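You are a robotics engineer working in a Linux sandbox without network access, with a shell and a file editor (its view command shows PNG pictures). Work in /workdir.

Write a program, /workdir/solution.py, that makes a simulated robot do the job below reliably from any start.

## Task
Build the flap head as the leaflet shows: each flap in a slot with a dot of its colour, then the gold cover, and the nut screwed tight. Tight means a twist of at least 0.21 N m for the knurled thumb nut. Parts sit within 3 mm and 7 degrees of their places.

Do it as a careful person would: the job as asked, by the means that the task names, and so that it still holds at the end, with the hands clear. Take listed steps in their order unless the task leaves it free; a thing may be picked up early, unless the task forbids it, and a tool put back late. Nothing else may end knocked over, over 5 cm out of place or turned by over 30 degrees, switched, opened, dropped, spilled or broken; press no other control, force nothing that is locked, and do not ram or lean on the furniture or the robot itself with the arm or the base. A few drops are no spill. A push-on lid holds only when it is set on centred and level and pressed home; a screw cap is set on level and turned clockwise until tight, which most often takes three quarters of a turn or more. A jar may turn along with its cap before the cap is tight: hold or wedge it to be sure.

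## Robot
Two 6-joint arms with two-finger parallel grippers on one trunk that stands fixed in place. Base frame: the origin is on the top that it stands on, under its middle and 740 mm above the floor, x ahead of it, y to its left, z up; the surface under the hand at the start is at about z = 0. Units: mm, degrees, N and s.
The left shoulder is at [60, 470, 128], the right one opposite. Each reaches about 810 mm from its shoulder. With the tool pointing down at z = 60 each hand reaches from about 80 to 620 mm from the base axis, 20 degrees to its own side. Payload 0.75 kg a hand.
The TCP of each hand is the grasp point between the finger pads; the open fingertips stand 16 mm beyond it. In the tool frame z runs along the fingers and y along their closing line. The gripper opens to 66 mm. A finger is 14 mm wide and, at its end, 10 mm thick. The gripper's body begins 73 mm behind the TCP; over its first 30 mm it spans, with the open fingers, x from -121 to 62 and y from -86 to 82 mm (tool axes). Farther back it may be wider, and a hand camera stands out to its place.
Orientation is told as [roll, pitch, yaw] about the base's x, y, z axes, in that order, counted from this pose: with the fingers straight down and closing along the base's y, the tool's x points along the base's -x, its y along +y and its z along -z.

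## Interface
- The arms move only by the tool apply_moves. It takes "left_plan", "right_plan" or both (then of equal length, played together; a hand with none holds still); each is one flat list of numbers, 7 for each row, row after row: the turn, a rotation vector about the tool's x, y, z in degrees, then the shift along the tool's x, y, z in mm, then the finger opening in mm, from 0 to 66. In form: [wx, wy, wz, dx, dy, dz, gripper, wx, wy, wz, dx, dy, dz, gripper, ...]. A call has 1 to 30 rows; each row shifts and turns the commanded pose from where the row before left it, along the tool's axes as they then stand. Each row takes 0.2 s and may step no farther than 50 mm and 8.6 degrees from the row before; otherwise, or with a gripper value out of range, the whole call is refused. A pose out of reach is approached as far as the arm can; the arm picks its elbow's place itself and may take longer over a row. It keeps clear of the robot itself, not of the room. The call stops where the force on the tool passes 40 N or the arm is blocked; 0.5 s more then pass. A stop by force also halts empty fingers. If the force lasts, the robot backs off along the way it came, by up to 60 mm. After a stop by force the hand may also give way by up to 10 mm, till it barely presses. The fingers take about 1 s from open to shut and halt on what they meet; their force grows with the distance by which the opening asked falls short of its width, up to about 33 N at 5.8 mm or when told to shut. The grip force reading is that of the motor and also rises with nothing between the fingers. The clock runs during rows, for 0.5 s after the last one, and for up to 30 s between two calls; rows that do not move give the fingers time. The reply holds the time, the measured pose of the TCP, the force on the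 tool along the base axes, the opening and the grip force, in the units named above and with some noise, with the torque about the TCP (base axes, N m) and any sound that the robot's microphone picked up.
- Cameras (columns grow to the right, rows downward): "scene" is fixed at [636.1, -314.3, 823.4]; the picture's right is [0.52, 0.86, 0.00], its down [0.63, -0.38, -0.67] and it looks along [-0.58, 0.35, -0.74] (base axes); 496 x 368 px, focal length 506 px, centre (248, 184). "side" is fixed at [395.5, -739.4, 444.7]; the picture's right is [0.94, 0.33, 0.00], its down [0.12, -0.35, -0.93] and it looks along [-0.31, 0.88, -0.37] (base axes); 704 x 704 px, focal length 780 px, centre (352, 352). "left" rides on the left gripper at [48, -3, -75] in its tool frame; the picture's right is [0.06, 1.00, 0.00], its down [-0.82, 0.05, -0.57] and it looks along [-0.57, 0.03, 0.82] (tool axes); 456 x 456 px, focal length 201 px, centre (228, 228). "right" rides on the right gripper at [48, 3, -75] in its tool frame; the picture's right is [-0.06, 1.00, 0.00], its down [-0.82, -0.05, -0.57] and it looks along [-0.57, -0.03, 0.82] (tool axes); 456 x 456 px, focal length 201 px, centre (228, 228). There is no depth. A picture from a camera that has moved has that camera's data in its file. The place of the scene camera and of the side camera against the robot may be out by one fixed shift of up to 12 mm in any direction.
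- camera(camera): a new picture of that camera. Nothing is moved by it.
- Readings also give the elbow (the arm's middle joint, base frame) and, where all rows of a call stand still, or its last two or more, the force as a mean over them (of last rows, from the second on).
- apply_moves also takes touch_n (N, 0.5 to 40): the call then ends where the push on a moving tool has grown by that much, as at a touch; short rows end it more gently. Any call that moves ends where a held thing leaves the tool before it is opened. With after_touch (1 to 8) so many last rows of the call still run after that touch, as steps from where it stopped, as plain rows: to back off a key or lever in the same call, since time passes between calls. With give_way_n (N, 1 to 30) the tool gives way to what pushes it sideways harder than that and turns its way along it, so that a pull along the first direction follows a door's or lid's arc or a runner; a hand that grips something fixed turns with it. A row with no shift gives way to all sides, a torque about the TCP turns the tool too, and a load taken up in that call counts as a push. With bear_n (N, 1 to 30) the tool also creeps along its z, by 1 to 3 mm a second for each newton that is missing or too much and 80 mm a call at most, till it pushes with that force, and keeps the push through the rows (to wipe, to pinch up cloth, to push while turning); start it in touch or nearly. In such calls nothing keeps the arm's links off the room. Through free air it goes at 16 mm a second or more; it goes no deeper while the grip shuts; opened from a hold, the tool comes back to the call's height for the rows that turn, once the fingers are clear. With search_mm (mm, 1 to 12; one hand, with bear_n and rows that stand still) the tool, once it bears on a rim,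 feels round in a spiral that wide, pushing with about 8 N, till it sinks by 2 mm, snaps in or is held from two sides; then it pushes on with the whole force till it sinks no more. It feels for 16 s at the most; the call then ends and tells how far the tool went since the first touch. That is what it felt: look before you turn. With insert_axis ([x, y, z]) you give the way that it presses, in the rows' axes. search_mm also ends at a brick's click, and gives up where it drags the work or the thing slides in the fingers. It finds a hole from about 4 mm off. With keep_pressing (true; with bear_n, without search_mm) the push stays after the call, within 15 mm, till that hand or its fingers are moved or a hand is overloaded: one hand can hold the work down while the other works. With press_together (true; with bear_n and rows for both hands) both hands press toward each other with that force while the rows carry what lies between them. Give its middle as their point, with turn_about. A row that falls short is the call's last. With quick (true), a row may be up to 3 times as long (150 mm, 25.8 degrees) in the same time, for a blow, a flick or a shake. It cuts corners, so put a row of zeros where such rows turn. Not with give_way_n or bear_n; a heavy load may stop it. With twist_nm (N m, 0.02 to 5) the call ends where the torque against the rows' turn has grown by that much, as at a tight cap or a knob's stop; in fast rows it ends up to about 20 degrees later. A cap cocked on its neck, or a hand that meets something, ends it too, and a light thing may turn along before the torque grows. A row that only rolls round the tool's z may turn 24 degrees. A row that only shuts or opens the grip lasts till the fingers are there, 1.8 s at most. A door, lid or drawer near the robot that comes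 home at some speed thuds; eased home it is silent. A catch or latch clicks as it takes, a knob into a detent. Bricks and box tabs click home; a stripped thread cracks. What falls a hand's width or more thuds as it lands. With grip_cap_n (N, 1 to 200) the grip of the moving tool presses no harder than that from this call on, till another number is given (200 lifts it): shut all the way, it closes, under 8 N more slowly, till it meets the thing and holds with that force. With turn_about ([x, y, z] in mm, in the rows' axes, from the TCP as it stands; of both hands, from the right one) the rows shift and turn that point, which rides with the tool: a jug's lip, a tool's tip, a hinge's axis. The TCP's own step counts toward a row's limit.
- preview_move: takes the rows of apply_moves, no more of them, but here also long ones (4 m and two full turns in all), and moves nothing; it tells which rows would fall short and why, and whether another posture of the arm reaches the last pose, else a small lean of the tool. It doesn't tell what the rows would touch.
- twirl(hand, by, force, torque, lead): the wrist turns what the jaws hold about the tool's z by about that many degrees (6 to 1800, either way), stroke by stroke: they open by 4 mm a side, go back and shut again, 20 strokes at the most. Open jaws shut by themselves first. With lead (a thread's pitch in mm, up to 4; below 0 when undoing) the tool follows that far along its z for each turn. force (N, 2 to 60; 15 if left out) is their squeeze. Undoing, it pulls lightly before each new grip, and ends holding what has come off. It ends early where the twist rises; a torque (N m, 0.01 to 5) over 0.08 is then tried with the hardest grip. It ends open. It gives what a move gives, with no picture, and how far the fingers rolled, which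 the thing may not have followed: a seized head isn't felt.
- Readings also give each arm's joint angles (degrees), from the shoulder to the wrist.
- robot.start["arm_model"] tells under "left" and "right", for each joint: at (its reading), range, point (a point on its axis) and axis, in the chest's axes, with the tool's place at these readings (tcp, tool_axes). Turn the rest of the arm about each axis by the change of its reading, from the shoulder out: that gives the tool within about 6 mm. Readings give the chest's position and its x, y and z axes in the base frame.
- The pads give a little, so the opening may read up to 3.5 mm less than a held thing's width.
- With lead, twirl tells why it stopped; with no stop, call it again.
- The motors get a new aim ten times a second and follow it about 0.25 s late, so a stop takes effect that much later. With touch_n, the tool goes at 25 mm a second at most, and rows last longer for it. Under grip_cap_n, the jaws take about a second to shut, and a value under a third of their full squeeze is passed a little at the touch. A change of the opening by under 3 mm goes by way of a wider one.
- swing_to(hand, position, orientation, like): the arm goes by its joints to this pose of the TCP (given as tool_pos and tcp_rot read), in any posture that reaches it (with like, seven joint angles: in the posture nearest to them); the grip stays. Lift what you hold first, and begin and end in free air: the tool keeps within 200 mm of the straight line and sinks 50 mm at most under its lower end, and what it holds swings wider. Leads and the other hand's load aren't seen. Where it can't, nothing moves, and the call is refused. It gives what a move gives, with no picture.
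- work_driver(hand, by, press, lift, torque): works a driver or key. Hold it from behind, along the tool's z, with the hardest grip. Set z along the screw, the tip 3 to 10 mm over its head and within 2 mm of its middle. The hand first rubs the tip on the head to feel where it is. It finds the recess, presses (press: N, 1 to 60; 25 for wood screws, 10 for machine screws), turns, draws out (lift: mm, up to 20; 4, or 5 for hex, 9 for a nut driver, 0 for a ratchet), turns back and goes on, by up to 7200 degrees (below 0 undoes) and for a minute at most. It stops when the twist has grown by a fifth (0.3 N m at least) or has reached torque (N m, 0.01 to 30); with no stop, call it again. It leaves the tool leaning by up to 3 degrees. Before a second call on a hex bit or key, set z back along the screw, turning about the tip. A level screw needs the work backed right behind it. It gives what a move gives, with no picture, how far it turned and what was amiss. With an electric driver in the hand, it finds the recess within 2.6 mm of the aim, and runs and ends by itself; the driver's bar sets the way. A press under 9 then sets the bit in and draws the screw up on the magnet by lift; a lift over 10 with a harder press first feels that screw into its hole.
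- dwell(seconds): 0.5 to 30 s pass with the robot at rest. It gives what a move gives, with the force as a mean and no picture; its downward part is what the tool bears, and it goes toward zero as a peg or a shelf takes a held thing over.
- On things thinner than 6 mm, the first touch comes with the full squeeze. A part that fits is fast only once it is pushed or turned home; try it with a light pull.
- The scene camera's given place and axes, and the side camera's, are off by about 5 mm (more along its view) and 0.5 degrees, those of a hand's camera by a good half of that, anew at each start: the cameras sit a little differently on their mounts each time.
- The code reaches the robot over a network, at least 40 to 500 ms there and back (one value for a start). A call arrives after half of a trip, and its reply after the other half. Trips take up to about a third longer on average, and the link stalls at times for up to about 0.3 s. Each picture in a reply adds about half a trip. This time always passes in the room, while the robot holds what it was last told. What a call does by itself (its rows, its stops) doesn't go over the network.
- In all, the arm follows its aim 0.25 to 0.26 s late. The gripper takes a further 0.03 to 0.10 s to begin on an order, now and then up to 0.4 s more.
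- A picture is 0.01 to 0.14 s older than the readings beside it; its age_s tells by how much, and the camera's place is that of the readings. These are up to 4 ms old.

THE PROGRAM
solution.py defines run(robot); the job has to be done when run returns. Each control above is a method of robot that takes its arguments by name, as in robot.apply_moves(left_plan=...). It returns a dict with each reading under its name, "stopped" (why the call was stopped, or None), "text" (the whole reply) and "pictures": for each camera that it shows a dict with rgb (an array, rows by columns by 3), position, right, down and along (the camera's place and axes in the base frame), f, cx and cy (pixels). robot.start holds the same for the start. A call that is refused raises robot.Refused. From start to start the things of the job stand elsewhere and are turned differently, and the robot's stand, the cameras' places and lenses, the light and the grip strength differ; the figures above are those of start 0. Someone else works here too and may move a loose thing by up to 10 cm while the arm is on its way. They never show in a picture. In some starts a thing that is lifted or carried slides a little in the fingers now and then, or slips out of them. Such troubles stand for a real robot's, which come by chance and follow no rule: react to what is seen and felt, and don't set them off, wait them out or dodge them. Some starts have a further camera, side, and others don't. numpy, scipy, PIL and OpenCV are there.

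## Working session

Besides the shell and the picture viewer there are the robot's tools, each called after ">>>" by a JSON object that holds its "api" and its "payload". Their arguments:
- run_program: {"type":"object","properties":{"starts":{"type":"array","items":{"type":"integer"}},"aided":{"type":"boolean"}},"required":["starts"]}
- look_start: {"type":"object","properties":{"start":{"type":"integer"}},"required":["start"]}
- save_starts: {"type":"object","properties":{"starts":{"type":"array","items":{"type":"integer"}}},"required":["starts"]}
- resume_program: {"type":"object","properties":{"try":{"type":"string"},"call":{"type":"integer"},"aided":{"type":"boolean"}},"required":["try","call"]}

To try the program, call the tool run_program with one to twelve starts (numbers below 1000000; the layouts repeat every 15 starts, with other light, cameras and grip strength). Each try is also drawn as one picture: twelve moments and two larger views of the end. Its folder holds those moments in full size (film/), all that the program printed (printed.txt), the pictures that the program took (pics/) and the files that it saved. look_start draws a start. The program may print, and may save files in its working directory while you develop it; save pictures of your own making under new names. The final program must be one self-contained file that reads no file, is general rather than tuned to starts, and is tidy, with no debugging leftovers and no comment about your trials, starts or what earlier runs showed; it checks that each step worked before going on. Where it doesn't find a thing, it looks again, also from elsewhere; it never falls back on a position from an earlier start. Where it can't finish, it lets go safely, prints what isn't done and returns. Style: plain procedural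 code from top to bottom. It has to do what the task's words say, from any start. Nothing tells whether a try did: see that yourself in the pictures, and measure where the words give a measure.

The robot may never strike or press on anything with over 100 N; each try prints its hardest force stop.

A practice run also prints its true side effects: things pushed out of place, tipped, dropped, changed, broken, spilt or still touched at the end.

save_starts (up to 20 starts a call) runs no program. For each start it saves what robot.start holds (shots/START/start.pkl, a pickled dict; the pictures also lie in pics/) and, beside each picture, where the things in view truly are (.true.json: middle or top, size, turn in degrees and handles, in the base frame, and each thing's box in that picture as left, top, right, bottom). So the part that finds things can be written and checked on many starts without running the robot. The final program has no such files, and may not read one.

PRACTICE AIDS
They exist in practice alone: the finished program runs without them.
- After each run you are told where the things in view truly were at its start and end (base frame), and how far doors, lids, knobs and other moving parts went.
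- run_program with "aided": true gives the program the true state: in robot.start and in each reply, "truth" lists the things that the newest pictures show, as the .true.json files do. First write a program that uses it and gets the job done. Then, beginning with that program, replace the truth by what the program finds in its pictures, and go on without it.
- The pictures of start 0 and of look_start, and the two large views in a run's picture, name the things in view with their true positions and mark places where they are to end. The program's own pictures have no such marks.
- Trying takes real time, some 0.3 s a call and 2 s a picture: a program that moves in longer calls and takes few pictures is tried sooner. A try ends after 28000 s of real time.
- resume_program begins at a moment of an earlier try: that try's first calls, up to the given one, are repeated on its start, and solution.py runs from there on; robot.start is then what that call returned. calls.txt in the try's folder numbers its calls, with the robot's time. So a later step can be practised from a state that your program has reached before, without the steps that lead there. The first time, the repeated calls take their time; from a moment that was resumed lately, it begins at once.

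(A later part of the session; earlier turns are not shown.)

>>> {"api": "run_program", "payload": {"starts": [84,85,86,87,88,89,90,91,92,93,94,95]}}

```text
start 84: the program ran to its end; ended at 1192 s after 654 calls; force stops 0; side effects: none; picture: runs/038_start84/film.png
truly, at the start (base frame, mm): red abrasive flap middle [91.0, -163.0, 26.0], turned 159.0 degrees; green abrasive flap middle [135.0, -229.0, 26.0], turned 159.0 degrees; blue abrasive flap middle [32.0, -140.0, 26.0], turned 159.0 degrees; red abrasive flap middle [168.0, -143.0, 26.0], turned 159.0 degrees; green abrasive flap middle [108.0, -120.0, 26.0], turned 159.0 degrees; blue abrasive flap middle [75.0, -206.0, 26.0], turned 159.0 degrees; red abrasive flap middle [15.0, -183.0, 26.0], turned 159.0 degrees; green abrasive flap middle [48.0, -97.0, 26.0], turned 159.0 degrees; blue abrasive flap middle [151.0, -186.0, 26.0], turned 159.0 degrees; gold cover disc middle [106.0, 297.0, 5.0], turned 73.0 degrees; knurled thumb nut middle [68.0, 224.0, 8.0], turned 120.0 degrees; new element middle [165.0, -580.0, 15.0], turned 90.0 degrees; sample clevis pin middle [105.0, 680.0, 38.0], turned 110.0 degrees; black pin block middle [105.0, 680.0, 9.0], turned 86.0 degrees
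truly, at the end (base frame, mm): red abrasive flap middle [148.0, 70.0, 57.0], turned 0.0 degrees; green abrasive flap middle [138.0, 98.0, 57.0], turned 40.0 degrees; blue abrasive flap middle [138.0, 42.0, 57.0], turned -40.0 degrees; red abrasive flap middle [83.0, 33.0, 57.0], turned -120.0 degrees; green abrasive flap middle [112.0, 27.0, 57.0], turned -80.0 degrees; blue abrasive flap middle [113.0, 113.0, 58.0], turned 80.0 degrees; red abrasive flap middle [83.0, 108.0, 57.0], turned 120.0 degrees; green abrasive flap middle [64.0, 85.0, 58.0], turned 160.0 degrees; blue abrasive flap middle [64.0, 55.0, 57.0], turned -160.0 degrees; gold cover disc middle [105.0, 69.0, 81.0], turned 84.0 degrees; knurled thumb nut middle [105.0, 70.0, 93.0], turned 103.0 degrees; new element middle [165.0, -580.0, 15.0], turned 90.0 degrees; cream flap holder middle [91.0, -164.0, 8.0], turned 69.0 degrees; sample clevis pin middle [105.0, 680.0, 38.0], turned 110.0 degrees; black pin block middle [105.0, 680.0, 9.0], turned 86.0 degrees; clear filter bowl middle [135.0, -780.0, 92.0], turned 90.0 degrees
The flap head is built; its nut took a twist of 0.39 N m.

start 85: the program ran to its end; ended at 1106 s after 625 calls; force stops 0; side effects: none; picture: runs/038_start85/film.png
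truly, at the start (base frame, mm): red abrasive flap middle [76.0, -174.0, 26.0], turned -164.0 degrees; green abrasive flap middle [150.0, -201.0, 26.0], turned -164.0 degrees; blue abrasive flap middle [15.0, -192.0, 26.0], turned -164.0 degrees; red abrasive flap middle [125.0, -113.0, 26.0], turned -164.0 degrees; green abrasive flap middle [64.0, -130.0, 26.0], turned -164.0 degrees; blue abrasive flap middle [89.0, -218.0, 26.0], turned -164.0 degrees; red abrasive flap middle [27.0, -236.0, 26.0], turned -164.0 degrees; green abrasive flap middle [2.0, -147.0, 26.0], turned -164.0 degrees; blue abrasive flap middle [138.0, -157.0, 26.0], turned -164.0 degrees; gold cover disc middle [82.0, 301.0, 5.0], turned 118.0 degrees; knurled thumb nut middle [41.0, 171.0, 8.0], turned 96.0 degrees; sample clevis pin middle [105.0, 680.0, 38.0], turned 110.0 degrees; black pin block middle [105.0, 680.0, 9.0], turned 86.0 degrees; cream flap holder middle [76.0, -174.0, 8.0], turned 106.0 degrees
truly, at the end (base frame, mm): red abrasive flap middle [148.0, 70.0, 57.0], turned 0.0 degrees; green abrasive flap middle [138.0, 98.0, 57.0], turned 40.0 degrees; blue abrasive flap middle [113.0, 113.0, 57.0], turned 80.0 degrees; red abrasive flap middle [83.0, 32.0, 57.0], turned -120.0 degrees; green abrasive flap middle [64.0, 85.0, 57.0], turned 160.0 degrees; blue abrasive flap middle [138.0, 42.0, 57.0], turned -40.0 degrees; red abrasive flap middle [83.0, 108.0, 58.0], turned 120.0 degrees; green abrasive flap middle [113.0, 27.0, 57.0], turned -80.0 degrees; blue abrasive flap middle [64.0, 55.0, 57.0], turned -160.0 degrees; gold cover disc middle [105.0, 69.0, 81.0], turned 138.0 degrees; knurled thumb nut middle [105.0, 70.0, 93.0], turned 68.0 degrees; new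 element middle [165.0, -580.0, 15.0], turned 90.0 degrees; sample clevis pin middle [105.0, 680.0, 38.0], turned 110.0 degrees; cream flap holder middle [76.0, -169.0, 8.0], turned 107.0 degrees; black pin block middle [105.0, 680.0, 9.0], turned 86.0 degrees; clear filter bowl middle [135.0, -780.0, 92.0], turned 90.0 degrees
The flap head is built; its nut took a twist of 0.37 N m.

start 86: the program ran to its end; ended at 1110 s after 635 calls; force stops 0; side effects: none; picture: runs/038_start86/film.png
truly, at the start (base frame, mm): red abrasive flap middle [73.0, -186.0, 26.0], turned -142.0 degrees; green abrasive flap middle [152.0, -183.0, 26.0], turned -142.0 degrees; blue abrasive flap middle [22.0, -225.0, 26.0], turned -142.0 degrees; red abrasive flap middle [95.0, -110.0, 26.0], turned -142.0 degrees; green abrasive flap middle [45.0, -149.0, 26.0], turned -142.0 degrees; blue abrasive flap middle [101.0, -222.0, 26.0], turned -142.0 degrees; red abrasive flap middle [51.0, -261.0, 26.0], turned -142.0 degrees; green abrasive flap middle [-6.0, -189.0, 26.0], turned -142.0 degrees; blue abrasive flap middle [123.0, -146.0, 26.0], turned -142.0 degrees; gold cover disc middle [301.0, 194.0, 5.0], turned 83.0 degrees; knurled thumb nut middle [112.0, 244.0, 8.0], turned 53.0 degrees; new element middle [215.0, -580.0, 15.0], turned 90.0 degrees; black pin block middle [155.0, 680.0, 9.0], turned 86.0 degrees; clear filter bowl middle [185.0, -780.0, 92.0], turned 90.0 degrees
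truly, at the end (base frame, mm): red abrasive flap middle [133.0, 108.0, 58.0], turned 120.0 degrees; green abrasive flap middle [163.0, 27.0, 57.0], turned -80.0 degrees; blue abrasive flap middle [163.0, 113.0, 57.0], turned 80.0 degrees; red abrasive flap middle [198.0, 70.0, 57.0], turned 0.0 degrees; green abrasive flap middle [114.0, 85.0, 57.0], turned 160.0 degrees; blue abrasive flap middle [188.0, 42.0, 57.0], turned -40.0 degrees; red abrasive flap middle [133.0, 33.0, 57.0], turned -120.0 degrees; green abrasive flap middle [188.0, 98.0, 57.0], turned 40.0 degrees; blue abrasive flap middle [114.0, 55.0, 57.0], turned -160.0 degrees; gold cover disc middle [155.0, 69.0, 81.0], turned 66.0 degrees; knurled thumb nut middle [155.0, 70.0, 93.0], turned 66.0 degrees; new element middle [215.0, -580.0, 15.0], turned 90.0 degrees; black pin block middle [155.0, 680.0, 9.0], turned 86.0 degrees; cream flap holder middle [74.0, -187.0, 8.0], turned 128.0 degrees; clear filter bowl middle [185.0, -780.0, 92.0], turned 90.0 degrees
The flap head is built; its nut took a twist of 0.37 N m.

start 87: the program ran to its end; ended at 1166 s after 655 calls; force stops 0; side effects: none; picture: runs/038_start87/film.png
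truly, at the start (base frame, mm): red abrasive flap middle [152.0, -162.0, 26.0], turned -167.0 degrees; green abrasive flap middle [225.0, -192.0, 26.0], turned -167.0 degrees; blue abrasive flap middle [90.0, -177.0, 26.0], turned -167.0 degrees; red abrasive flap middle [204.0, -102.0, 26.0], turned -167.0 degrees; green abrasive flap middle [142.0, -117.0, 26.0], turned -167.0 degrees; blue abrasive flap middle [163.0, -207.0, 26.0], turned -167.0 degrees; red abrasive flap middle [101.0, -221.0, 26.0], turned -167.0 degrees; green abrasive flap middle [79.0, -132.0, 26.0], turned -167.0 degrees; blue abrasive flap middle [215.0, -147.0, 26.0], turned -167.0 degrees; gold cover disc middle [238.0, 241.0, 5.0], turned 113.0 degrees; knurled thumb nut middle [123.0, 239.0, 8.0], turned 85.0 degrees; new element middle [215.0, -630.0, 15.0], turned 90.0 degrees; cream flap holder middle [152.0, -162.0, 8.0], turned 103.0 degrees; sample clevis pin middle [155.0, 630.0, 38.0], turned 110.0 degrees; black pin block middle [155.0, 630.0, 9.0], turned 86.0 degrees
truly, at the end (base frame, mm): red abrasive flap middle [133.0, 58.0, 58.0], turned 120.0 degrees; green abrasive flap middle [188.0, 48.0, 57.0], turned 40.0 degrees; blue abrasive flap middle [188.0, -8.0, 57.0], turned -40.0 degrees; red abrasive flap middle [198.0, 20.0, 57.0], turned 0.0 degrees; green abrasive flap middle [114.0, 35.0, 57.0], turned 160.0 degrees; blue abrasive flap middle [163.0, 63.0, 57.0], turned 80.0 degrees; red abrasive flap middle [133.0, -17.0, 57.0], turned -120.0 degrees; green abrasive flap middle [163.0, -23.0, 57.0], turned -80.0 degrees; blue abrasive flap middle [114.0, 5.0, 58.0], turned -160.0 degrees; gold cover disc middle [155.0, 19.0, 81.0], turned 81.0 degrees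; knurled thumb nut middle [155.0, 20.0, 93.0], turned 52.0 degrees; new element middle [215.0, -630.0, 15.0], turned 90.0 degrees; sample clevis pin middle [155.0, 630.0, 38.0], turned 110.0 degrees; black pin block middle [155.0, 630.0, 9.0], turned 86.0 degrees; cream flap holder middle [152.0, -161.0, 8.0], turned 103.0 degrees
The flap head is built; its nut took a twist of 0.36 N m.

start 88: the program ran to its end; ended at 1205 s after 621 calls; force stops 0; side effects: none; picture: runs/038_start88/film.png
truly, at the start (base frame, mm): red abrasive flap middle [72.0, -166.0, 26.0], turned 179.0 degrees; green abrasive flap middle [135.0, -214.0, 26.0], turned 179.0 degrees; blue abrasive flap middle [8.0, -165.0, 26.0], turned 179.0 degrees; red abrasive flap middle [137.0, -122.0, 26.0], turned 179.0 degrees; green abrasive flap middle [73.0, -120.0, 26.0], turned 179.0 degrees; blue abrasive flap middle [71.0, -212.0, 26.0], turned 179.0 degrees; red abrasive flap middle [7.0, -211.0, 26.0], turned 179.0 degrees; green abrasive flap middle [9.0, -119.0, 26.0], turned 179.0 degrees; blue abrasive flap middle [136.0, -168.0, 26.0], turned 179.0 degrees; gold cover disc middle [198.0, 146.0, 5.0], turned 117.0 degrees; knurled thumb nut middle [100.0, 206.0, 8.0], turned 76.0 degrees; new element middle [215.0, -630.0, 15.0], turned 90.0 degrees; sample clevis pin middle [155.0, 630.0, 38.0], turned 110.0 degrees; black pin block middle [155.0, 630.0, 9.0], turned 86.0 degrees
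truly, at the end (base frame, mm): red abrasive flap middle [134.0, 58.0, 57.0], turned 120.0 degrees; green abrasive flap middle [114.0, 35.0, 57.0], turned 160.0 degrees; blue abrasive flap middle [163.0, 63.0, 58.0], turned 80.0 degrees; red abrasive flap middle [133.0, -18.0, 57.0], turned -120.0 degrees; green abrasive flap middle [188.0, 48.0, 57.0], turned 40.0 degrees; blue abrasive flap middle [188.0, -8.0, 57.0], turned -40.0 degrees; red abrasive flap middle [198.0, 20.0, 57.0], turned 0.0 degrees; green abrasive flap middle [162.0, -23.0, 57.0], turned -80.0 degrees; blue abrasive flap middle [114.0, 5.0, 57.0], turned -160.0 degrees; gold cover disc middle [155.0, 21.0, 81.0], turned 104.0 degrees; knurled thumb nut middle [155.0, 20.0, 93.0], turned 54.0 degrees; new element middle [215.0, -630.0, 15.0], turned 90.0 degrees; sample clevis pin middle [155.0, 630.0, 38.0], turned 110.0 degrees; black pin block middle [155.0, 630.0, 9.0], turned 86.0 degrees; cream flap holder middle [72.0, -169.0, 8.0], turned 90.0 degrees
The flap head is built; its nut took a twist of 0.39 N m.

start 89: the program ran to its end; ended at 1100 s after 605 calls; force stops 0; side effects: none; picture: runs/038_start89/film.png
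truly, at the start (base frame, mm): red abrasive flap middle [70.0, -181.0, 26.0], turned -178.0 degrees; green abrasive flap middle [136.0, -225.0, 26.0], turned -178.0 degrees; blue abrasive flap middle [7.0, -184.0, 26.0], turned -178.0 degrees; red abrasive flap middle [133.0, -133.0, 26.0], turned -178.0 degrees; green abrasive flap middle [69.0, -135.0, 26.0], turned -178.0 degrees; blue abrasive flap middle [72.0, -227.0, 26.0], turned -178.0 degrees; red abrasive flap middle [8.0, -230.0, 26.0], turned -178.0 degrees; green abrasive flap middle [5.0, -138.0, 26.0], turned -178.0 degrees; blue abrasive flap middle [134.0, -179.0, 26.0], turned -178.0 degrees; gold cover disc middle [271.0, 166.0, 5.0], turned 53.0 degrees; knurled thumb nut middle [137.0, 215.0, 8.0], turned 103.0 degrees; new element middle [215.0, -630.0, 15.0], turned 90.0 degrees; sample clevis pin middle [155.0, 630.0, 38.0], turned 110.0 degrees; black pin block middle [155.0, 630.0, 9.0], turned 86.0 degrees; clear filter bowl middle [185.0, -830.0, 92.0], turned 90.0 degrees
truly, at the end (base frame, mm): red abrasive flap middle [133.0, 58.0, 57.0], turned 120.0 degrees; green abrasive flap middle [114.0, 35.0, 57.0], turned 160.0 degrees; blue abrasive flap middle [162.0, 63.0, 57.0], turned 80.0 degrees; red abrasive flap middle [133.0, -18.0, 57.0], turned -120.0 degrees; green abrasive flap middle [188.0, 48.0, 57.0], turned 40.0 degrees; blue abrasive flap middle [114.0, 5.0, 57.0], turned -160.0 degrees; red abrasive flap middle [198.0, 20.0, 57.0], turned 0.0 degrees; green abrasive flap middle [163.0, -23.0, 57.0], turned -80.0 degrees; blue abrasive flap middle [188.0, -8.0, 57.0], turned -40.0 degrees; gold cover disc middle [156.0, 20.0, 81.0], turned 51.0 degrees; knurled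 thumb nut middle [155.0, 20.0, 93.0], turned 68.0 degrees; new element middle [215.0, -630.0, 15.0], turned 90.0 degrees; sample clevis pin middle [155.0, 630.0, 38.0], turned 110.0 degrees; black pin block middle [155.0, 630.0, 9.0], turned 86.0 degrees; cream flap holder middle [71.0, -181.0, 8.0], turned 92.0 degrees
The flap head is built; its nut took a twist of 0.37 N m.

start 90: the program ran to its end; ended at 1178 s after 663 calls; force stops 0; side effects: none; picture: runs/038_start90/film.png
truly, at the start (base frame, mm): red abrasive flap middle [70.0, -176.0, 26.0], turned -175.0 degrees; green abrasive flap middle [137.0, -216.0, 26.0], turned -175.0 degrees; blue abrasive flap middle [6.0, -181.0, 26.0], turned -175.0 degrees; red abrasive flap middle [130.0, -125.0, 26.0], turned -175.0 degrees; green abrasive flap middle [66.0, -130.0, 26.0], turned -175.0 degrees; blue abrasive flap middle [74.0, -222.0, 26.0], turned -175.0 degrees; red abrasive flap middle [10.0, -227.0, 26.0], turned -175.0 degrees; green abrasive flap middle [2.0, -135.0, 26.0], turned -175.0 degrees; blue abrasive flap middle [134.0, -171.0, 26.0], turned -175.0 degrees; gold cover disc middle [174.0, 181.0, 5.0], turned 63.0 degrees; knurled thumb nut middle [56.0, 106.0, 8.0], turned 79.0 degrees; sample clevis pin middle [155.0, 630.0, 38.0], turned 110.0 degrees; black pin block middle [155.0, 630.0, 9.0], turned 86.0 degrees; cream flap holder middle [70.0, -176.0, 8.0], turned 95.0 degrees
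truly, at the end (base frame, mm): red abrasive flap middle [198.0, 20.0, 57.0], turned 0.0 degrees; green abrasive flap middle [188.0, 48.0, 57.0], turned 40.0 degrees; blue abrasive flap middle [114.0, 5.0, 58.0], turned -160.0 degrees; red abrasive flap middle [133.0, -18.0, 57.0], turned -120.0 degrees; green abrasive flap middle [114.0, 35.0, 57.0], turned 160.0 degrees; blue abrasive flap middle [163.0, 63.0, 57.0], turned 80.0 degrees; red abrasive flap middle [133.0, 58.0, 57.0], turned 120.0 degrees; green abrasive flap middle [163.0, -23.0, 57.0], turned -80.0 degrees; blue abrasive flap middle [189.0, -8.0, 57.0], turned -40.0 degrees; gold cover disc middle [155.0, 19.0, 81.0], turned 114.0 degrees; knurled thumb nut middle [155.0, 20.0, 93.0], turned 61.0 degrees; new element middle [215.0, -630.0, 15.0], turned 90.0 degrees; sample clevis pin middle [155.0, 630.0, 38.0], turned 110.0 degrees; black pin block middle [155.0, 630.0, 9.0], turned 86.0 degrees; cream flap holder middle [70.0, -174.0, 8.0], turned 94.0 degrees
The flap head is built; its nut took a twist of 0.38 N m.

start 91: the program ran to its end; ended at 1277 s after 616 calls; force stops 0; side effects: none; picture: runs/038_start91/film.png
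truly, at the start (base frame, mm): red abrasive flap middle [91.0, -159.0, 26.0], turned -167.0 degrees; green abrasive flap middle [164.0, -189.0, 26.0], turned -167.0 degrees; blue abrasive flap middle [29.0, -173.0, 26.0], turned -167.0 degrees; red abrasive flap middle [143.0, -99.0, 26.0], turned -167.0 degrees; green abrasive flap middle [81.0, -114.0, 26.0], turned -167.0 degrees; blue abrasive flap middle [102.0, -204.0, 26.0], turned -167.0 degrees; red abrasive flap middle [40.0, -218.0, 26.0], turned -167.0 degrees; green abrasive flap middle [19.0, -129.0, 26.0], turned -167.0 degrees; blue abrasive flap middle [154.0, -144.0, 26.0], turned -167.0 degrees; gold cover disc middle [232.0, 252.0, 5.0], turned 121.0 degrees; knurled thumb nut middle [43.0, 215.0, 8.0], turned 117.0 degrees; new element middle [215.0, -580.0, 15.0], turned 90.0 degrees; sample clevis pin middle [155.0, 680.0, 38.0], turned 110.0 degrees; black pin block middle [155.0, 680.0, 9.0], turned 86.0 degrees; cream flap holder middle [91.0, -159.0, 8.0], turned 103.0 degrees
truly, at the end (base frame, mm): red abrasive flap middle [198.0, 70.0, 57.0], turned 0.0 degrees; green abrasive flap middle [189.0, 98.0, 57.0], turned 40.0 degrees; blue abrasive flap middle [163.0, 113.0, 58.0], turned 80.0 degrees; red abrasive flap middle [133.0, 108.0, 58.0], turned 120.0 degrees; green abrasive flap middle [114.0, 85.0, 58.0], turned 160.0 degrees; blue abrasive flap middle [188.0, 42.0, 57.0], turned -40.0 degrees; red abrasive flap middle [133.0, 33.0, 57.0], turned -120.0 degrees; green abrasive flap middle [162.0, 27.0, 57.0], turned -80.0 degrees; blue abrasive flap middle [114.0, 55.0, 57.0], turned -160.0 degrees; gold cover disc middle [155.0, 70.0, 81.0], turned 89.0 degrees; knurled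 thumb nut middle [155.0, 70.0, 93.0], turned 114.0 degrees; new element middle [215.0, -580.0, 15.0], turned 90.0 degrees; sample clevis pin middle [155.0, 680.0, 38.0], turned 110.0 degrees; black pin block middle [155.0, 680.0, 9.0], turned 86.0 degrees; cream flap holder middle [91.0, -157.0, 8.0], turned 103.0 degrees
The flap head is built; its nut took a twist of 0.46 N m.

start 92: the program ran to its end; ended at 1244 s after 652 calls; force stops 0; side effects: none; picture: runs/038_start92/film.png
truly, at the start (base frame, mm): red abrasive flap middle [63.0, -186.0, 26.0], turned -169.0 degrees; green abrasive flap middle [135.0, -219.0, 26.0], turned -169.0 degrees; blue abrasive flap middle [0.0, -198.0, 26.0], turned -169.0 degrees; red abrasive flap middle [118.0, -129.0, 26.0], turned -169.0 degrees; green abrasive flap middle [55.0, -141.0, 26.0], turned -169.0 degrees; blue abrasive flap middle [72.0, -231.0, 26.0], turned -169.0 degrees; red abrasive flap middle [9.0, -243.0, 26.0], turned -169.0 degrees; green abrasive flap middle [-8.0, -153.0, 26.0], turned -169.0 degrees; blue abrasive flap middle [126.0, -174.0, 26.0], turned -169.0 degrees; gold cover disc middle [261.0, 134.0, 5.0], turned 55.0 degrees; knurled thumb nut middle [136.0, 215.0, 8.0], turned 60.0 degrees; sample clevis pin middle [155.0, 630.0, 38.0], turned 110.0 degrees; new element middle [215.0, -630.0, 15.0], turned 90.0 degrees; black pin block middle [155.0, 630.0, 9.0], turned 86.0 degrees; cream flap holder middle [63.0, -186.0, 8.0], turned 101.0 degrees
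truly, at the end (base frame, mm): red abrasive flap middle [198.0, 20.0, 57.0], turned 0.0 degrees; green abrasive flap middle [188.0, 48.0, 57.0], turned 40.0 degrees; blue abrasive flap middle [188.0, -8.0, 57.0], turned -40.0 degrees; red abrasive flap middle [133.0, -18.0, 58.0], turned -120.0 degrees; green abrasive flap middle [114.0, 35.0, 58.0], turned 160.0 degrees; blue abrasive flap middle [163.0, 63.0, 57.0], turned 80.0 degrees; red abrasive flap middle [133.0, 58.0, 58.0], turned 120.0 degrees; green abrasive flap middle [163.0, -23.0, 57.0], turned -80.0 degrees; blue abrasive flap middle [114.0, 5.0, 57.0], turned -160.0 degrees; gold cover disc middle [155.0, 21.0, 81.0], turned 95.0 degrees; knurled thumb nut middle [155.0, 20.0, 93.0], turned 41.0 degrees; new element middle [215.0, -630.0, 15.0], turned 90.0 degrees; sample clevis pin middle [155.0, 630.0, 38.0], turned 110.0 degrees; black pin block middle [155.0, 630.0, 9.0], turned 86.0 degrees; cream flap holder middle [64.0, -188.0, 8.0], turned 101.0 degrees
The flap head is built; its nut took a twist of 0.39 N m.

start 93: the program ran to its end; ended at 1067 s after 604 calls; force stops 0; side effects: none; picture: runs/038_start93/film.png
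truly, at the start (base frame, mm): red abrasive flap middle [77.0, -162.0, 26.0], turned 166.0 degrees; green abrasive flap middle [127.0, -223.0, 26.0], turned 166.0 degrees; blue abrasive flap middle [15.0, -146.0, 26.0], turned 166.0 degrees; red abrasive flap middle [150.0, -134.0, 26.0], turned 166.0 degrees; green abrasive flap middle [88.0, -118.0, 26.0], turned 166.0 degrees; blue abrasive flap middle [65.0, -207.0, 26.0], turned 166.0 degrees; red abrasive flap middle [3.0, -191.0, 26.0], turned 166.0 degrees; green abrasive flap middle [26.0, -102.0, 26.0], turned 166.0 degrees; blue abrasive flap middle [139.0, -178.0, 26.0], turned 166.0 degrees; gold cover disc middle [247.0, 143.0, 5.0], turned 127.0 degrees; knurled thumb nut middle [103.0, 126.0, 8.0], turned 107.0 degrees; sample clevis pin middle [155.0, 630.0, 38.0], turned 110.0 degrees; black pin block middle [155.0, 630.0, 9.0], turned 86.0 degrees; new element middle [215.0, -630.0, 15.0], turned 90.0 degrees
truly, at the end (base frame, mm): red abrasive flap middle [198.0, 20.0, 57.0], turned 0.0 degrees; green abrasive flap middle [188.0, 48.0, 57.0], turned 40.0 degrees; blue abrasive flap middle [188.0, -8.0, 57.0], turned -40.0 degrees; red abrasive flap middle [133.0, -17.0, 57.0], turned -120.0 degrees; green abrasive flap middle [114.0, 35.0, 57.0], turned 160.0 degrees; blue abrasive flap middle [163.0, 63.0, 58.0], turned 80.0 degrees; red abrasive flap middle [133.0, 58.0, 57.0], turned 120.0 degrees; green abrasive flap middle [163.0, -23.0, 57.0], turned -80.0 degrees; blue abrasive flap middle [114.0, 5.0, 57.0], turned -160.0 degrees; gold cover disc middle [156.0, 20.0, 81.0], turned 127.0 degrees; knurled thumb nut middle [155.0, 20.0, 93.0], turned 97.0 degrees; sample clevis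 pin middle [155.0, 630.0, 38.0], turned 110.0 degrees; new element middle [215.0, -630.0, 15.0], turned 90.0 degrees; black pin block middle [155.0, 630.0, 9.0], turned 86.0 degrees; cream flap holder middle [77.0, -162.0, 8.0], turned 76.0 degrees
The flap head is built; its nut took a twist of 0.45 N m.

start 94: the program ran to its end; ended at 1263 s after 646 calls; force stops 0; side effects: none; picture: runs/038_start94/film.png
truly, at the start (base frame, mm): red abrasive flap middle [101.0, -148.0, 26.0], turned -176.0 degrees; green abrasive flap middle [168.0, -190.0, 26.0], turned -176.0 degrees; blue abrasive flap middle [37.0, -152.0, 26.0], turned -176.0 degrees; red abrasive flap middle [162.0, -98.0, 26.0], turned -176.0 degrees; green abrasive flap middle [98.0, -102.0, 26.0], turned -176.0 degrees; blue abrasive flap middle [104.0, -194.0, 26.0], turned -176.0 degrees; red abrasive flap middle [40.0, -198.0, 26.0], turned -176.0 degrees; green abrasive flap middle [34.0, -106.0, 26.0], turned -176.0 degrees; blue abrasive flap middle [165.0, -144.0, 26.0], turned -176.0 degrees; gold cover disc middle [138.0, 202.0, 5.0], turned 96.0 degrees; knurled thumb nut middle [21.0, 212.0, 8.0], turned 109.0 degrees; new element middle [165.0, -580.0, 15.0], turned 90.0 degrees; black pin block middle [105.0, 680.0, 9.0], turned 86.0 degrees; clear filter bowl middle [135.0, -780.0, 92.0], turned 90.0 degrees
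truly, at the end (base frame, mm): red abrasive flap middle [83.0, 108.0, 57.0], turned 120.0 degrees; green abrasive flap middle [139.0, 98.0, 58.0], turned 40.0 degrees; blue abrasive flap middle [64.0, 55.0, 57.0], turned -160.0 degrees; red abrasive flap middle [83.0, 32.0, 57.0], turned -120.0 degrees; green abrasive flap middle [64.0, 85.0, 57.0], turned 160.0 degrees; blue abrasive flap middle [113.0, 113.0, 57.0], turned 80.0 degrees; red abrasive flap middle [148.0, 70.0, 57.0], turned 0.0 degrees; green abrasive flap middle [113.0, 27.0, 57.0], turned -80.0 degrees; blue abrasive flap middle [138.0, 42.0, 57.0], turned -40.0 degrees; gold cover disc middle [105.0, 69.0, 81.0], turned 72.0 degrees; knurled thumb nut middle [105.0, 70.0, 93.0], turned 102.0 degrees; new element middle [165.0, -580.0, 15.0], turned 90.0 degrees; cream flap holder middle [101.0, -142.0, 8.0], turned 94.0 degrees; clear filter bowl middle [135.0, -780.0, 92.0], turned 90.0 degrees
The flap head is built; its nut took a twist of 0.36 N m.

start 95: the program ran to its end; ended at 1192 s after 611 calls; force stops 0; side effects: none; picture: runs/038_start95/film.png
truly, at the start (base frame, mm): red abrasive flap middle [99.0, -161.0, 26.0], turned -172.0 degrees; green abrasive flap middle [168.0, -198.0, 26.0], turned -172.0 degrees; blue abrasive flap middle [35.0, -169.0, 26.0], turned -172.0 degrees; red abrasive flap middle [156.0, -106.0, 26.0], turned -172.0 degrees; green abrasive flap middle [93.0, -115.0, 26.0], turned -172.0 degrees; blue abrasive flap middle [105.0, -206.0, 26.0], turned -172.0 degrees; red abrasive flap middle [42.0, -215.0, 26.0], turned -172.0 degrees; green abrasive flap middle [29.0, -124.0, 26.0], turned -172.0 degrees; blue abrasive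 flap middle [162.0, -152.0, 26.0], turned -172.0 degrees; gold cover disc middle [271.0, 227.0, 5.0], turned 78.0 degrees; knurled thumb nut middle [114.0, 149.0, 8.0], turned 94.0 degrees; sample clevis pin middle [155.0, 630.0, 38.0], turned 110.0 degrees; black pin block middle [155.0, 630.0, 9.0], turned 86.0 degrees; new element middle [215.0, -630.0, 15.0], turned 90.0 degrees
truly, at the end (base frame, mm): red abrasive flap middle [133.0, 58.0, 58.0], turned 120.0 degrees; green abrasive flap middle [188.0, 48.0, 57.0], turned 40.0 degrees; blue abrasive flap middle [188.0, -8.0, 57.0], turned -40.0 degrees; red abrasive flap middle [133.0, -18.0, 57.0], turned -120.0 degrees; green abrasive flap middle [114.0, 35.0, 57.0], turned 160.0 degrees; blue abrasive flap middle [163.0, 63.0, 57.0], turned 80.0 degrees; red abrasive flap middle [198.0, 20.0, 57.0], turned 0.0 degrees; green abrasive flap middle [163.0, -23.0, 57.0], turned -80.0 degrees; blue abrasive flap middle [114.0, 5.0, 57.0], turned -160.0 degrees; gold cover disc middle [156.0, 20.0, 81.0], turned 30.0 degrees; knurled thumb nut middle [155.0, 20.0, 93.0], turned 106.0 degrees; new element middle [215.0, -630.0, 15.0], turned 90.0 degrees; black pin block middle [155.0, 630.0, 9.0], turned 86.0 degrees; cream flap holder middle [99.0, -161.0, 8.0], turned 98.0 degrees
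The flap head is built; its nut took a twist of 0.36 N m.
```

View /workdir/runs/038_start94/film.png

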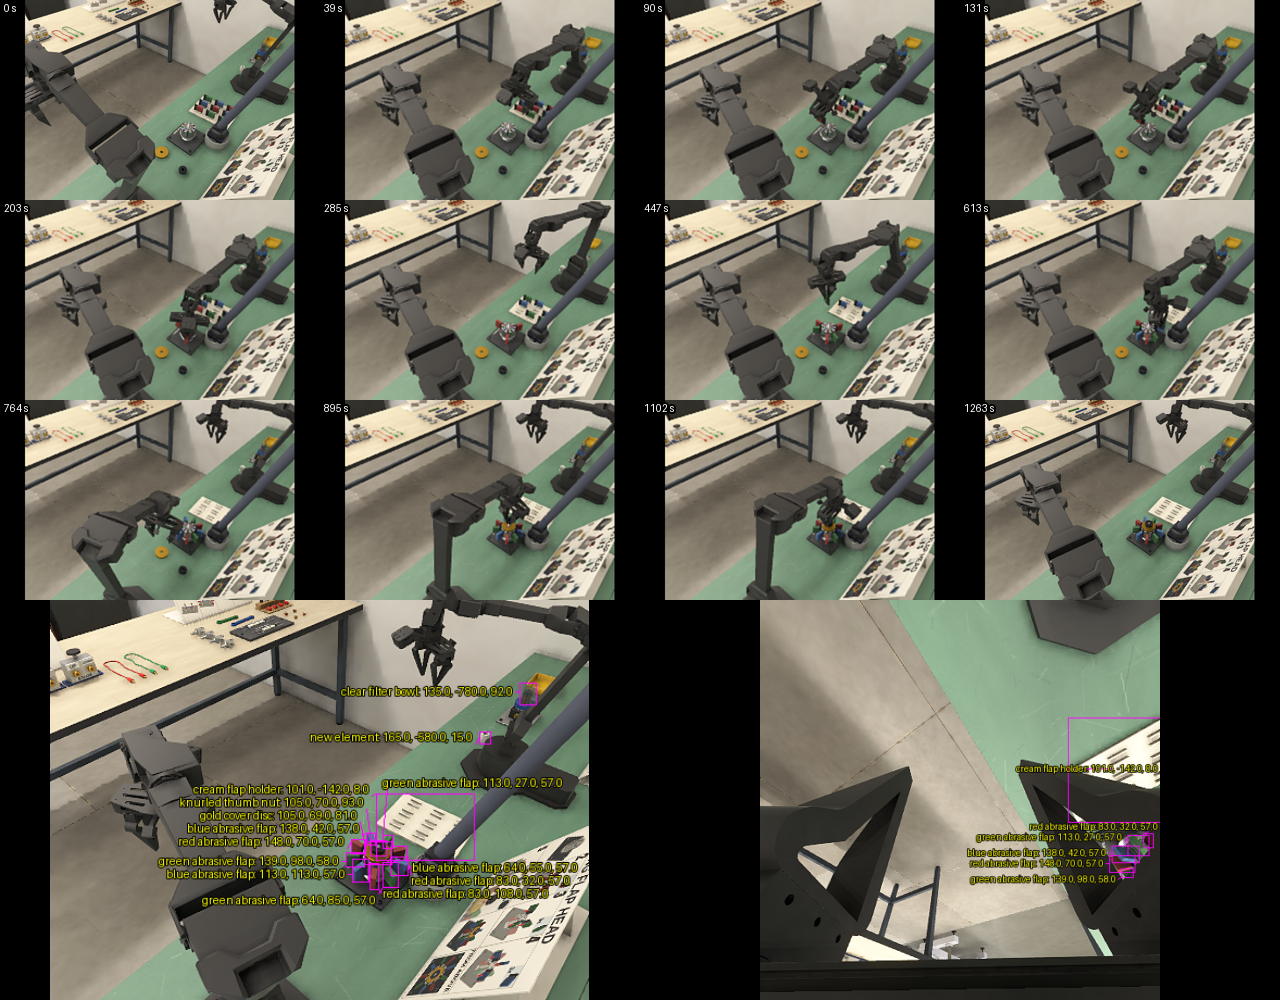

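```bash
cd /workdir; cmp solution.py tmp/final_a.py && echo same; ls runs/038_start94; for d in runs/038_*; do echo "$d cameras $(grep -c camera $d/calls.txt) swings: $(grep swing_to $d/calls.txt | awk '{printf "%s@%s ",$1,$2}')"; done; for d in runs/037_*; do echo "$d cameras $(grep -c camera $d/calls.txt)"; done
```

```text
same
calls.txt
film
film.png
pics
printed.txt
solution.py
runs/038_start84 cameras 103 swings: 1@1.6 15@26.9 622@1149.5 
runs/038_start85 cameras 100 swings: 1@1.5 15@25.8 
runs/038_start86 cameras 103 swings: 1@1.6 15@25.6 621@1089.0 
runs/038_start87 cameras 104 swings: 1@1.5 15@26.5 613@1106.1 625@1120.9 635@1136.7 
runs/038_start88 cameras 101 swings: 1@1.7 15@28.7 247@420.4 
runs/038_start89 cameras 98 swings: 1@1.5 15@26.4 
runs/038_start90 cameras 104 swings: 1@1.5 15@26.1 624@1129.5 
runs/038_start91 cameras 99 swings: 1@1.6 15@30.5 589@1233.0 
runs/038_start92 cameras 106 swings: 1@1.6 15@28.7 638@1221.2 
runs/038_start93 cameras 99 swings: 1@1.7 15@26.2 591@1046.5 
runs/038_start94 cameras 101 swings: 1@1.7 15@29.0 
runs/038_start95 cameras 99 swings: 1@1.6 15@29.3 
runs/037_start72 cameras 99
runs/037_start73 cameras 98
runs/037_start74 cameras 104
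runs/037_start75 cameras 99
runs/037_start76 cameras 104
runs/037_start77 cameras 101
runs/037_start78 cameras 98
runs/037_start79 cameras 99
runs/037_start80 cameras 104
runs/037_start81 cameras 125
runs/037_start82 cameras 100
runs/037_start83 cameras 99
```

>>> {"api": "run_program", "payload": {"starts": [96,97,98]}}

```text
start 96: the program ran to its end; ended at 1101 s after 666 calls; force stops 0; side effects: none; picture: runs/039_start96/film.png
truly, at the start (base frame, mm): red abrasive flap middle [93.0, -190.0, 26.0], turned 149.0 degrees; green abrasive flap middle [125.0, -262.0, 26.0], turned 149.0 degrees; blue abrasive flap middle [38.0, -157.0, 26.0], turned 149.0 degrees; red abrasive flap middle [172.0, -183.0, 26.0], turned 149.0 degrees; green abrasive flap middle [117.0, -150.0, 26.0], turned 149.0 degrees; blue abrasive flap middle [70.0, -230.0, 26.0], turned 149.0 degrees; red abrasive flap middle [15.0, -197.0, 26.0], turned 149.0 degrees; green abrasive flap middle [62.0, -118.0, 26.0], turned 149.0 degrees; blue abrasive flap middle [148.0, -222.0, 26.0], turned 149.0 degrees; gold cover disc middle [288.0, 143.0, 5.0], turned 79.0 degrees; knurled thumb nut middle [5.0, 241.0, 8.0], turned 105.0 degrees; sample clevis pin middle [155.0, 680.0, 38.0], turned 110.0 degrees; black pin block middle [155.0, 680.0, 9.0], turned 86.0 degrees; cream flap holder middle [93.0, -190.0, 8.0], turned 59.0 degrees; new element middle [215.0, -580.0, 15.0], turned 90.0 degrees
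truly, at the end (base frame, mm): red abrasive flap middle [133.0, 33.0, 57.0], turned -120.0 degrees; green abrasive flap middle [114.0, 85.0, 57.0], turned 160.0 degrees; blue abrasive flap middle [163.0, 113.0, 57.0], turned 80.0 degrees; red abrasive flap middle [133.0, 107.0, 57.0], turned 120.0 degrees; green abrasive flap middle [162.0, 27.0, 57.0], turned -80.0 degrees; blue abrasive flap middle [188.0, 42.0, 57.0], turned -40.0 degrees; red abrasive flap middle [198.0, 70.0, 57.0], turned 0.0 degrees; green abrasive flap middle [188.0, 98.0, 57.0], turned 40.0 degrees; blue abrasive flap middle [114.0, 55.0, 57.0], turned -160.0 degrees; gold cover disc middle [156.0, 70.0, 81.0], turned 105.0 degrees; knurled thumb nut middle [155.0, 70.0, 93.0], turned 123.0 degrees; new element middle [215.0, -580.0, 15.0], turned 90.0 degrees; cream flap holder middle [95.0, -187.0, 8.0], turned 60.0 degrees; sample clevis pin middle [155.0, 680.0, 38.0], turned 110.0 degrees; black pin block middle [155.0, 680.0, 9.0], turned 86.0 degrees; clear filter bowl middle [185.0, -780.0, 92.0], turned 90.0 degrees
The flap head is built; its nut took a twist of 0.45 N m.

start 97: the program ran to its end; ended at 1150 s after 666 calls; force stops 0; side effects: none; picture: runs/039_start97/film.png
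truly, at the start (base frame, mm): red abrasive flap middle [210.0, 151.0, 26.0], turned 15.0 degrees; green abrasive flap middle [137.0, 179.0, 26.0], turned 15.0 degrees; blue abrasive flap middle [272.0, 167.0, 26.0], turned 15.0 degrees; red abrasive flap middle [160.0, 90.0, 26.0], turned 15.0 degrees; green abrasive flap middle [222.0, 107.0, 26.0], turned 15.0 degrees; blue abrasive flap middle [199.0, 196.0, 26.0], turned 15.0 degrees; red abrasive flap middle [261.0, 212.0, 26.0], turned 15.0 degrees; green abrasive flap middle [284.0, 123.0, 26.0], turned 15.0 degrees; blue abrasive flap middle [149.0, 135.0, 26.0], turned 15.0 degrees; gold cover disc middle [3.0, -255.0, 5.0], turned -103.0 degrees; knurled thumb nut middle [146.0, -251.0, 8.0], turned -79.0 degrees; cream flap holder middle [210.0, 151.0, 8.0], turned -75.0 degrees; leaflet middle [488.0, -29.0, 133.0], turned -100.0 degrees; black pin block middle [145.0, -680.0, 9.0], turned -94.0 degrees
truly, at the end (base frame, mm): red abrasive flap middle [167.0, -32.0, 58.0], turned 60.0 degrees; green abrasive flap middle [112.0, -98.0, 57.0], turned -140.0 degrees; blue abrasive flap middle [137.0, -113.0, 57.0], turned -100.0 degrees; red abrasive flap middle [102.0, -70.0, 57.0], turned -180.0 degrees; green abrasive flap middle [137.0, -27.0, 57.0], turned 100.0 degrees; blue abrasive flap middle [112.0, -42.0, 57.0], turned 140.0 degrees; red abrasive flap middle [167.0, -108.0, 57.0], turned -60.0 degrees; green abrasive flap middle [186.0, -85.0, 57.0], turned -20.0 degrees; blue abrasive flap middle [186.0, -55.0, 57.0], turned 20.0 degrees; gold cover disc middle [145.0, -70.0, 81.0], turned -101.0 degrees; knurled thumb nut middle [145.0, -70.0, 93.0], turned -79.0 degrees; cream flap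 holder middle [209.0, 155.0, 8.0], turned -75.0 degrees; sample clevis pin middle [145.0, -680.0, 38.0], turned -70.0 degrees; black pin block middle [145.0, -680.0, 9.0], turned -94.0 degrees; clear filter bowl middle [115.0, 780.0, 92.0], turned -90.0 degrees; leaflet middle [464.0, 780.0, 133.0], turned -90.0 degrees
The flap head is built; its nut took a twist of 0.42 N m.

start 98: the program ran to its end; ended at 1212 s after 643 calls; force stops 0; side effects: none; picture: runs/039_start98/film.png
truly, at the start (base frame, mm): red abrasive flap middle [143.0, -193.0, 26.0], turned -147.0 degrees; green abrasive flap middle [221.0, -197.0, 26.0], turned -147.0 degrees; blue abrasive flap middle [89.0, -227.0, 26.0], turned -147.0 degrees; red abrasive flap middle [172.0, -119.0, 26.0], turned -147.0 degrees; green abrasive flap middle [118.0, -154.0, 26.0], turned -147.0 degrees; blue abrasive flap middle [168.0, -231.0, 26.0], turned -147.0 degrees; red abrasive flap middle [114.0, -266.0, 26.0], turned -147.0 degrees; green abrasive flap middle [64.0, -188.0, 26.0], turned -147.0 degrees; blue abrasive flap middle [197.0, -158.0, 26.0], turned -147.0 degrees; gold cover disc middle [251.0, 266.0, 5.0], turned 117.0 degrees; knurled thumb nut middle [122.0, 298.0, 8.0], turned 52.0 degrees; sample clevis pin middle [155.0, 680.0, 38.0], turned 110.0 degrees; cream flap holder middle [143.0, -193.0, 8.0], turned 123.0 degrees; black pin block middle [155.0, 680.0, 9.0], turned 86.0 degrees; new element middle [215.0, -580.0, 15.0], turned 90.0 degrees
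truly, at the end (base frame, mm): red abrasive flap middle [133.0, 108.0, 58.0], turned 120.0 degrees; green abrasive flap middle [188.0, 98.0, 57.0], turned 40.0 degrees; blue abrasive flap middle [188.0, 42.0, 57.0], turned -40.0 degrees; red abrasive flap middle [198.0, 70.0, 57.0], turned 0.0 degrees; green abrasive flap middle [114.0, 85.0, 57.0], turned 160.0 degrees; blue abrasive flap middle [163.0, 113.0, 57.0], turned 80.0 degrees; red abrasive flap middle [133.0, 33.0, 57.0], turned -120.0 degrees; green abrasive flap middle [162.0, 27.0, 57.0], turned -80.0 degrees; blue abrasive flap middle [114.0, 55.0, 57.0], turned -160.0 degrees; gold cover disc middle [156.0, 70.0, 81.0], turned 69.0 degrees; knurled thumb nut middle [155.0, 70.0, 93.0], turned 8.0 degrees; new element middle [215.0, -580.0, 15.0], turned 90.0 degrees; cream flap holder middle [142.0, -191.0, 8.0], turned 122.0 degrees; sample clevis pin middle [155.0, 680.0, 38.0], turned 110.0 degrees; black pin block middle [155.0, 680.0, 9.0], turned 86.0 degrees; clear filter bowl middle [185.0, -780.0, 92.0], turned 90.0 degrees
The flap head is built; its nut took a twist of 0.39 N m.
```

```bash
cd /workdir; sed -n 205,256p runs/038_start88/calls.txt | tr '\n' ';'; echo; ls runs/038_start88/pics | sed -n 30,48p | tr '\n' ' '
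```

```text
205 332.3 s dwell;206 332.6 s camera;207 337.1 s apply_moves;208 338.5 s dwell;209 338.8 s camera;210 343.1 s apply_moves;211 345.5 s apply_moves;212 346.7 s apply_moves;213 347.9 s apply_moves;214 349.1 s apply_moves;215 350.3 s apply_moves;216 351.6 s dwell;217 351.9 s camera;218 356.2 s apply_moves;219 358.6 s apply_moves;220 361.0 s apply_moves;221 363.4 s apply_moves;222 365.9 s apply_moves;223 367.1 s apply_moves;224 368.2 s apply_moves;225 369.4 s apply_moves;226 370.7 s dwell;227 371.0 s camera;228 375.8 s apply_moves;229 378.2 s apply_moves;230 380.6 s apply_moves;231 383.0 s apply_moves;232 384.2 s apply_moves;233 385.4 s apply_moves;234 386.6 s apply_moves;235 387.8 s apply_moves;236 389.1 s dwell;237 389.3 s camera;238 393.9 s apply_moves;239 396.3 s apply_moves;240 398.7 s apply_moves;241 401.1 s apply_moves;242 403.5 s apply_moves;243 404.7 s apply_moves;244 405.9 s apply_moves;245 407.1 s apply_moves;246 419.4 s apply_moves;247 420.4 s swing_to;248 421.6 s apply_moves;249 422.8 s apply_moves;250 424.0 s apply_moves;251 425.2 s apply_moves;252 426.6 s apply_moves;253 428.4 s apply_moves;254 430.0 s apply_moves;255 431.3 s dwell;256 431.6 s camera;
046_right.png 050_right.json 050_right.png 055_right.json 055_right.png 059_right.json 059_right.png 063_right.json 063_right.png 083_right.json 083_right.png 088_right.json 088_right.png 093_right.json 093_right.png 096_right.json 096_right.png 100_right.json 100_right.png 
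```

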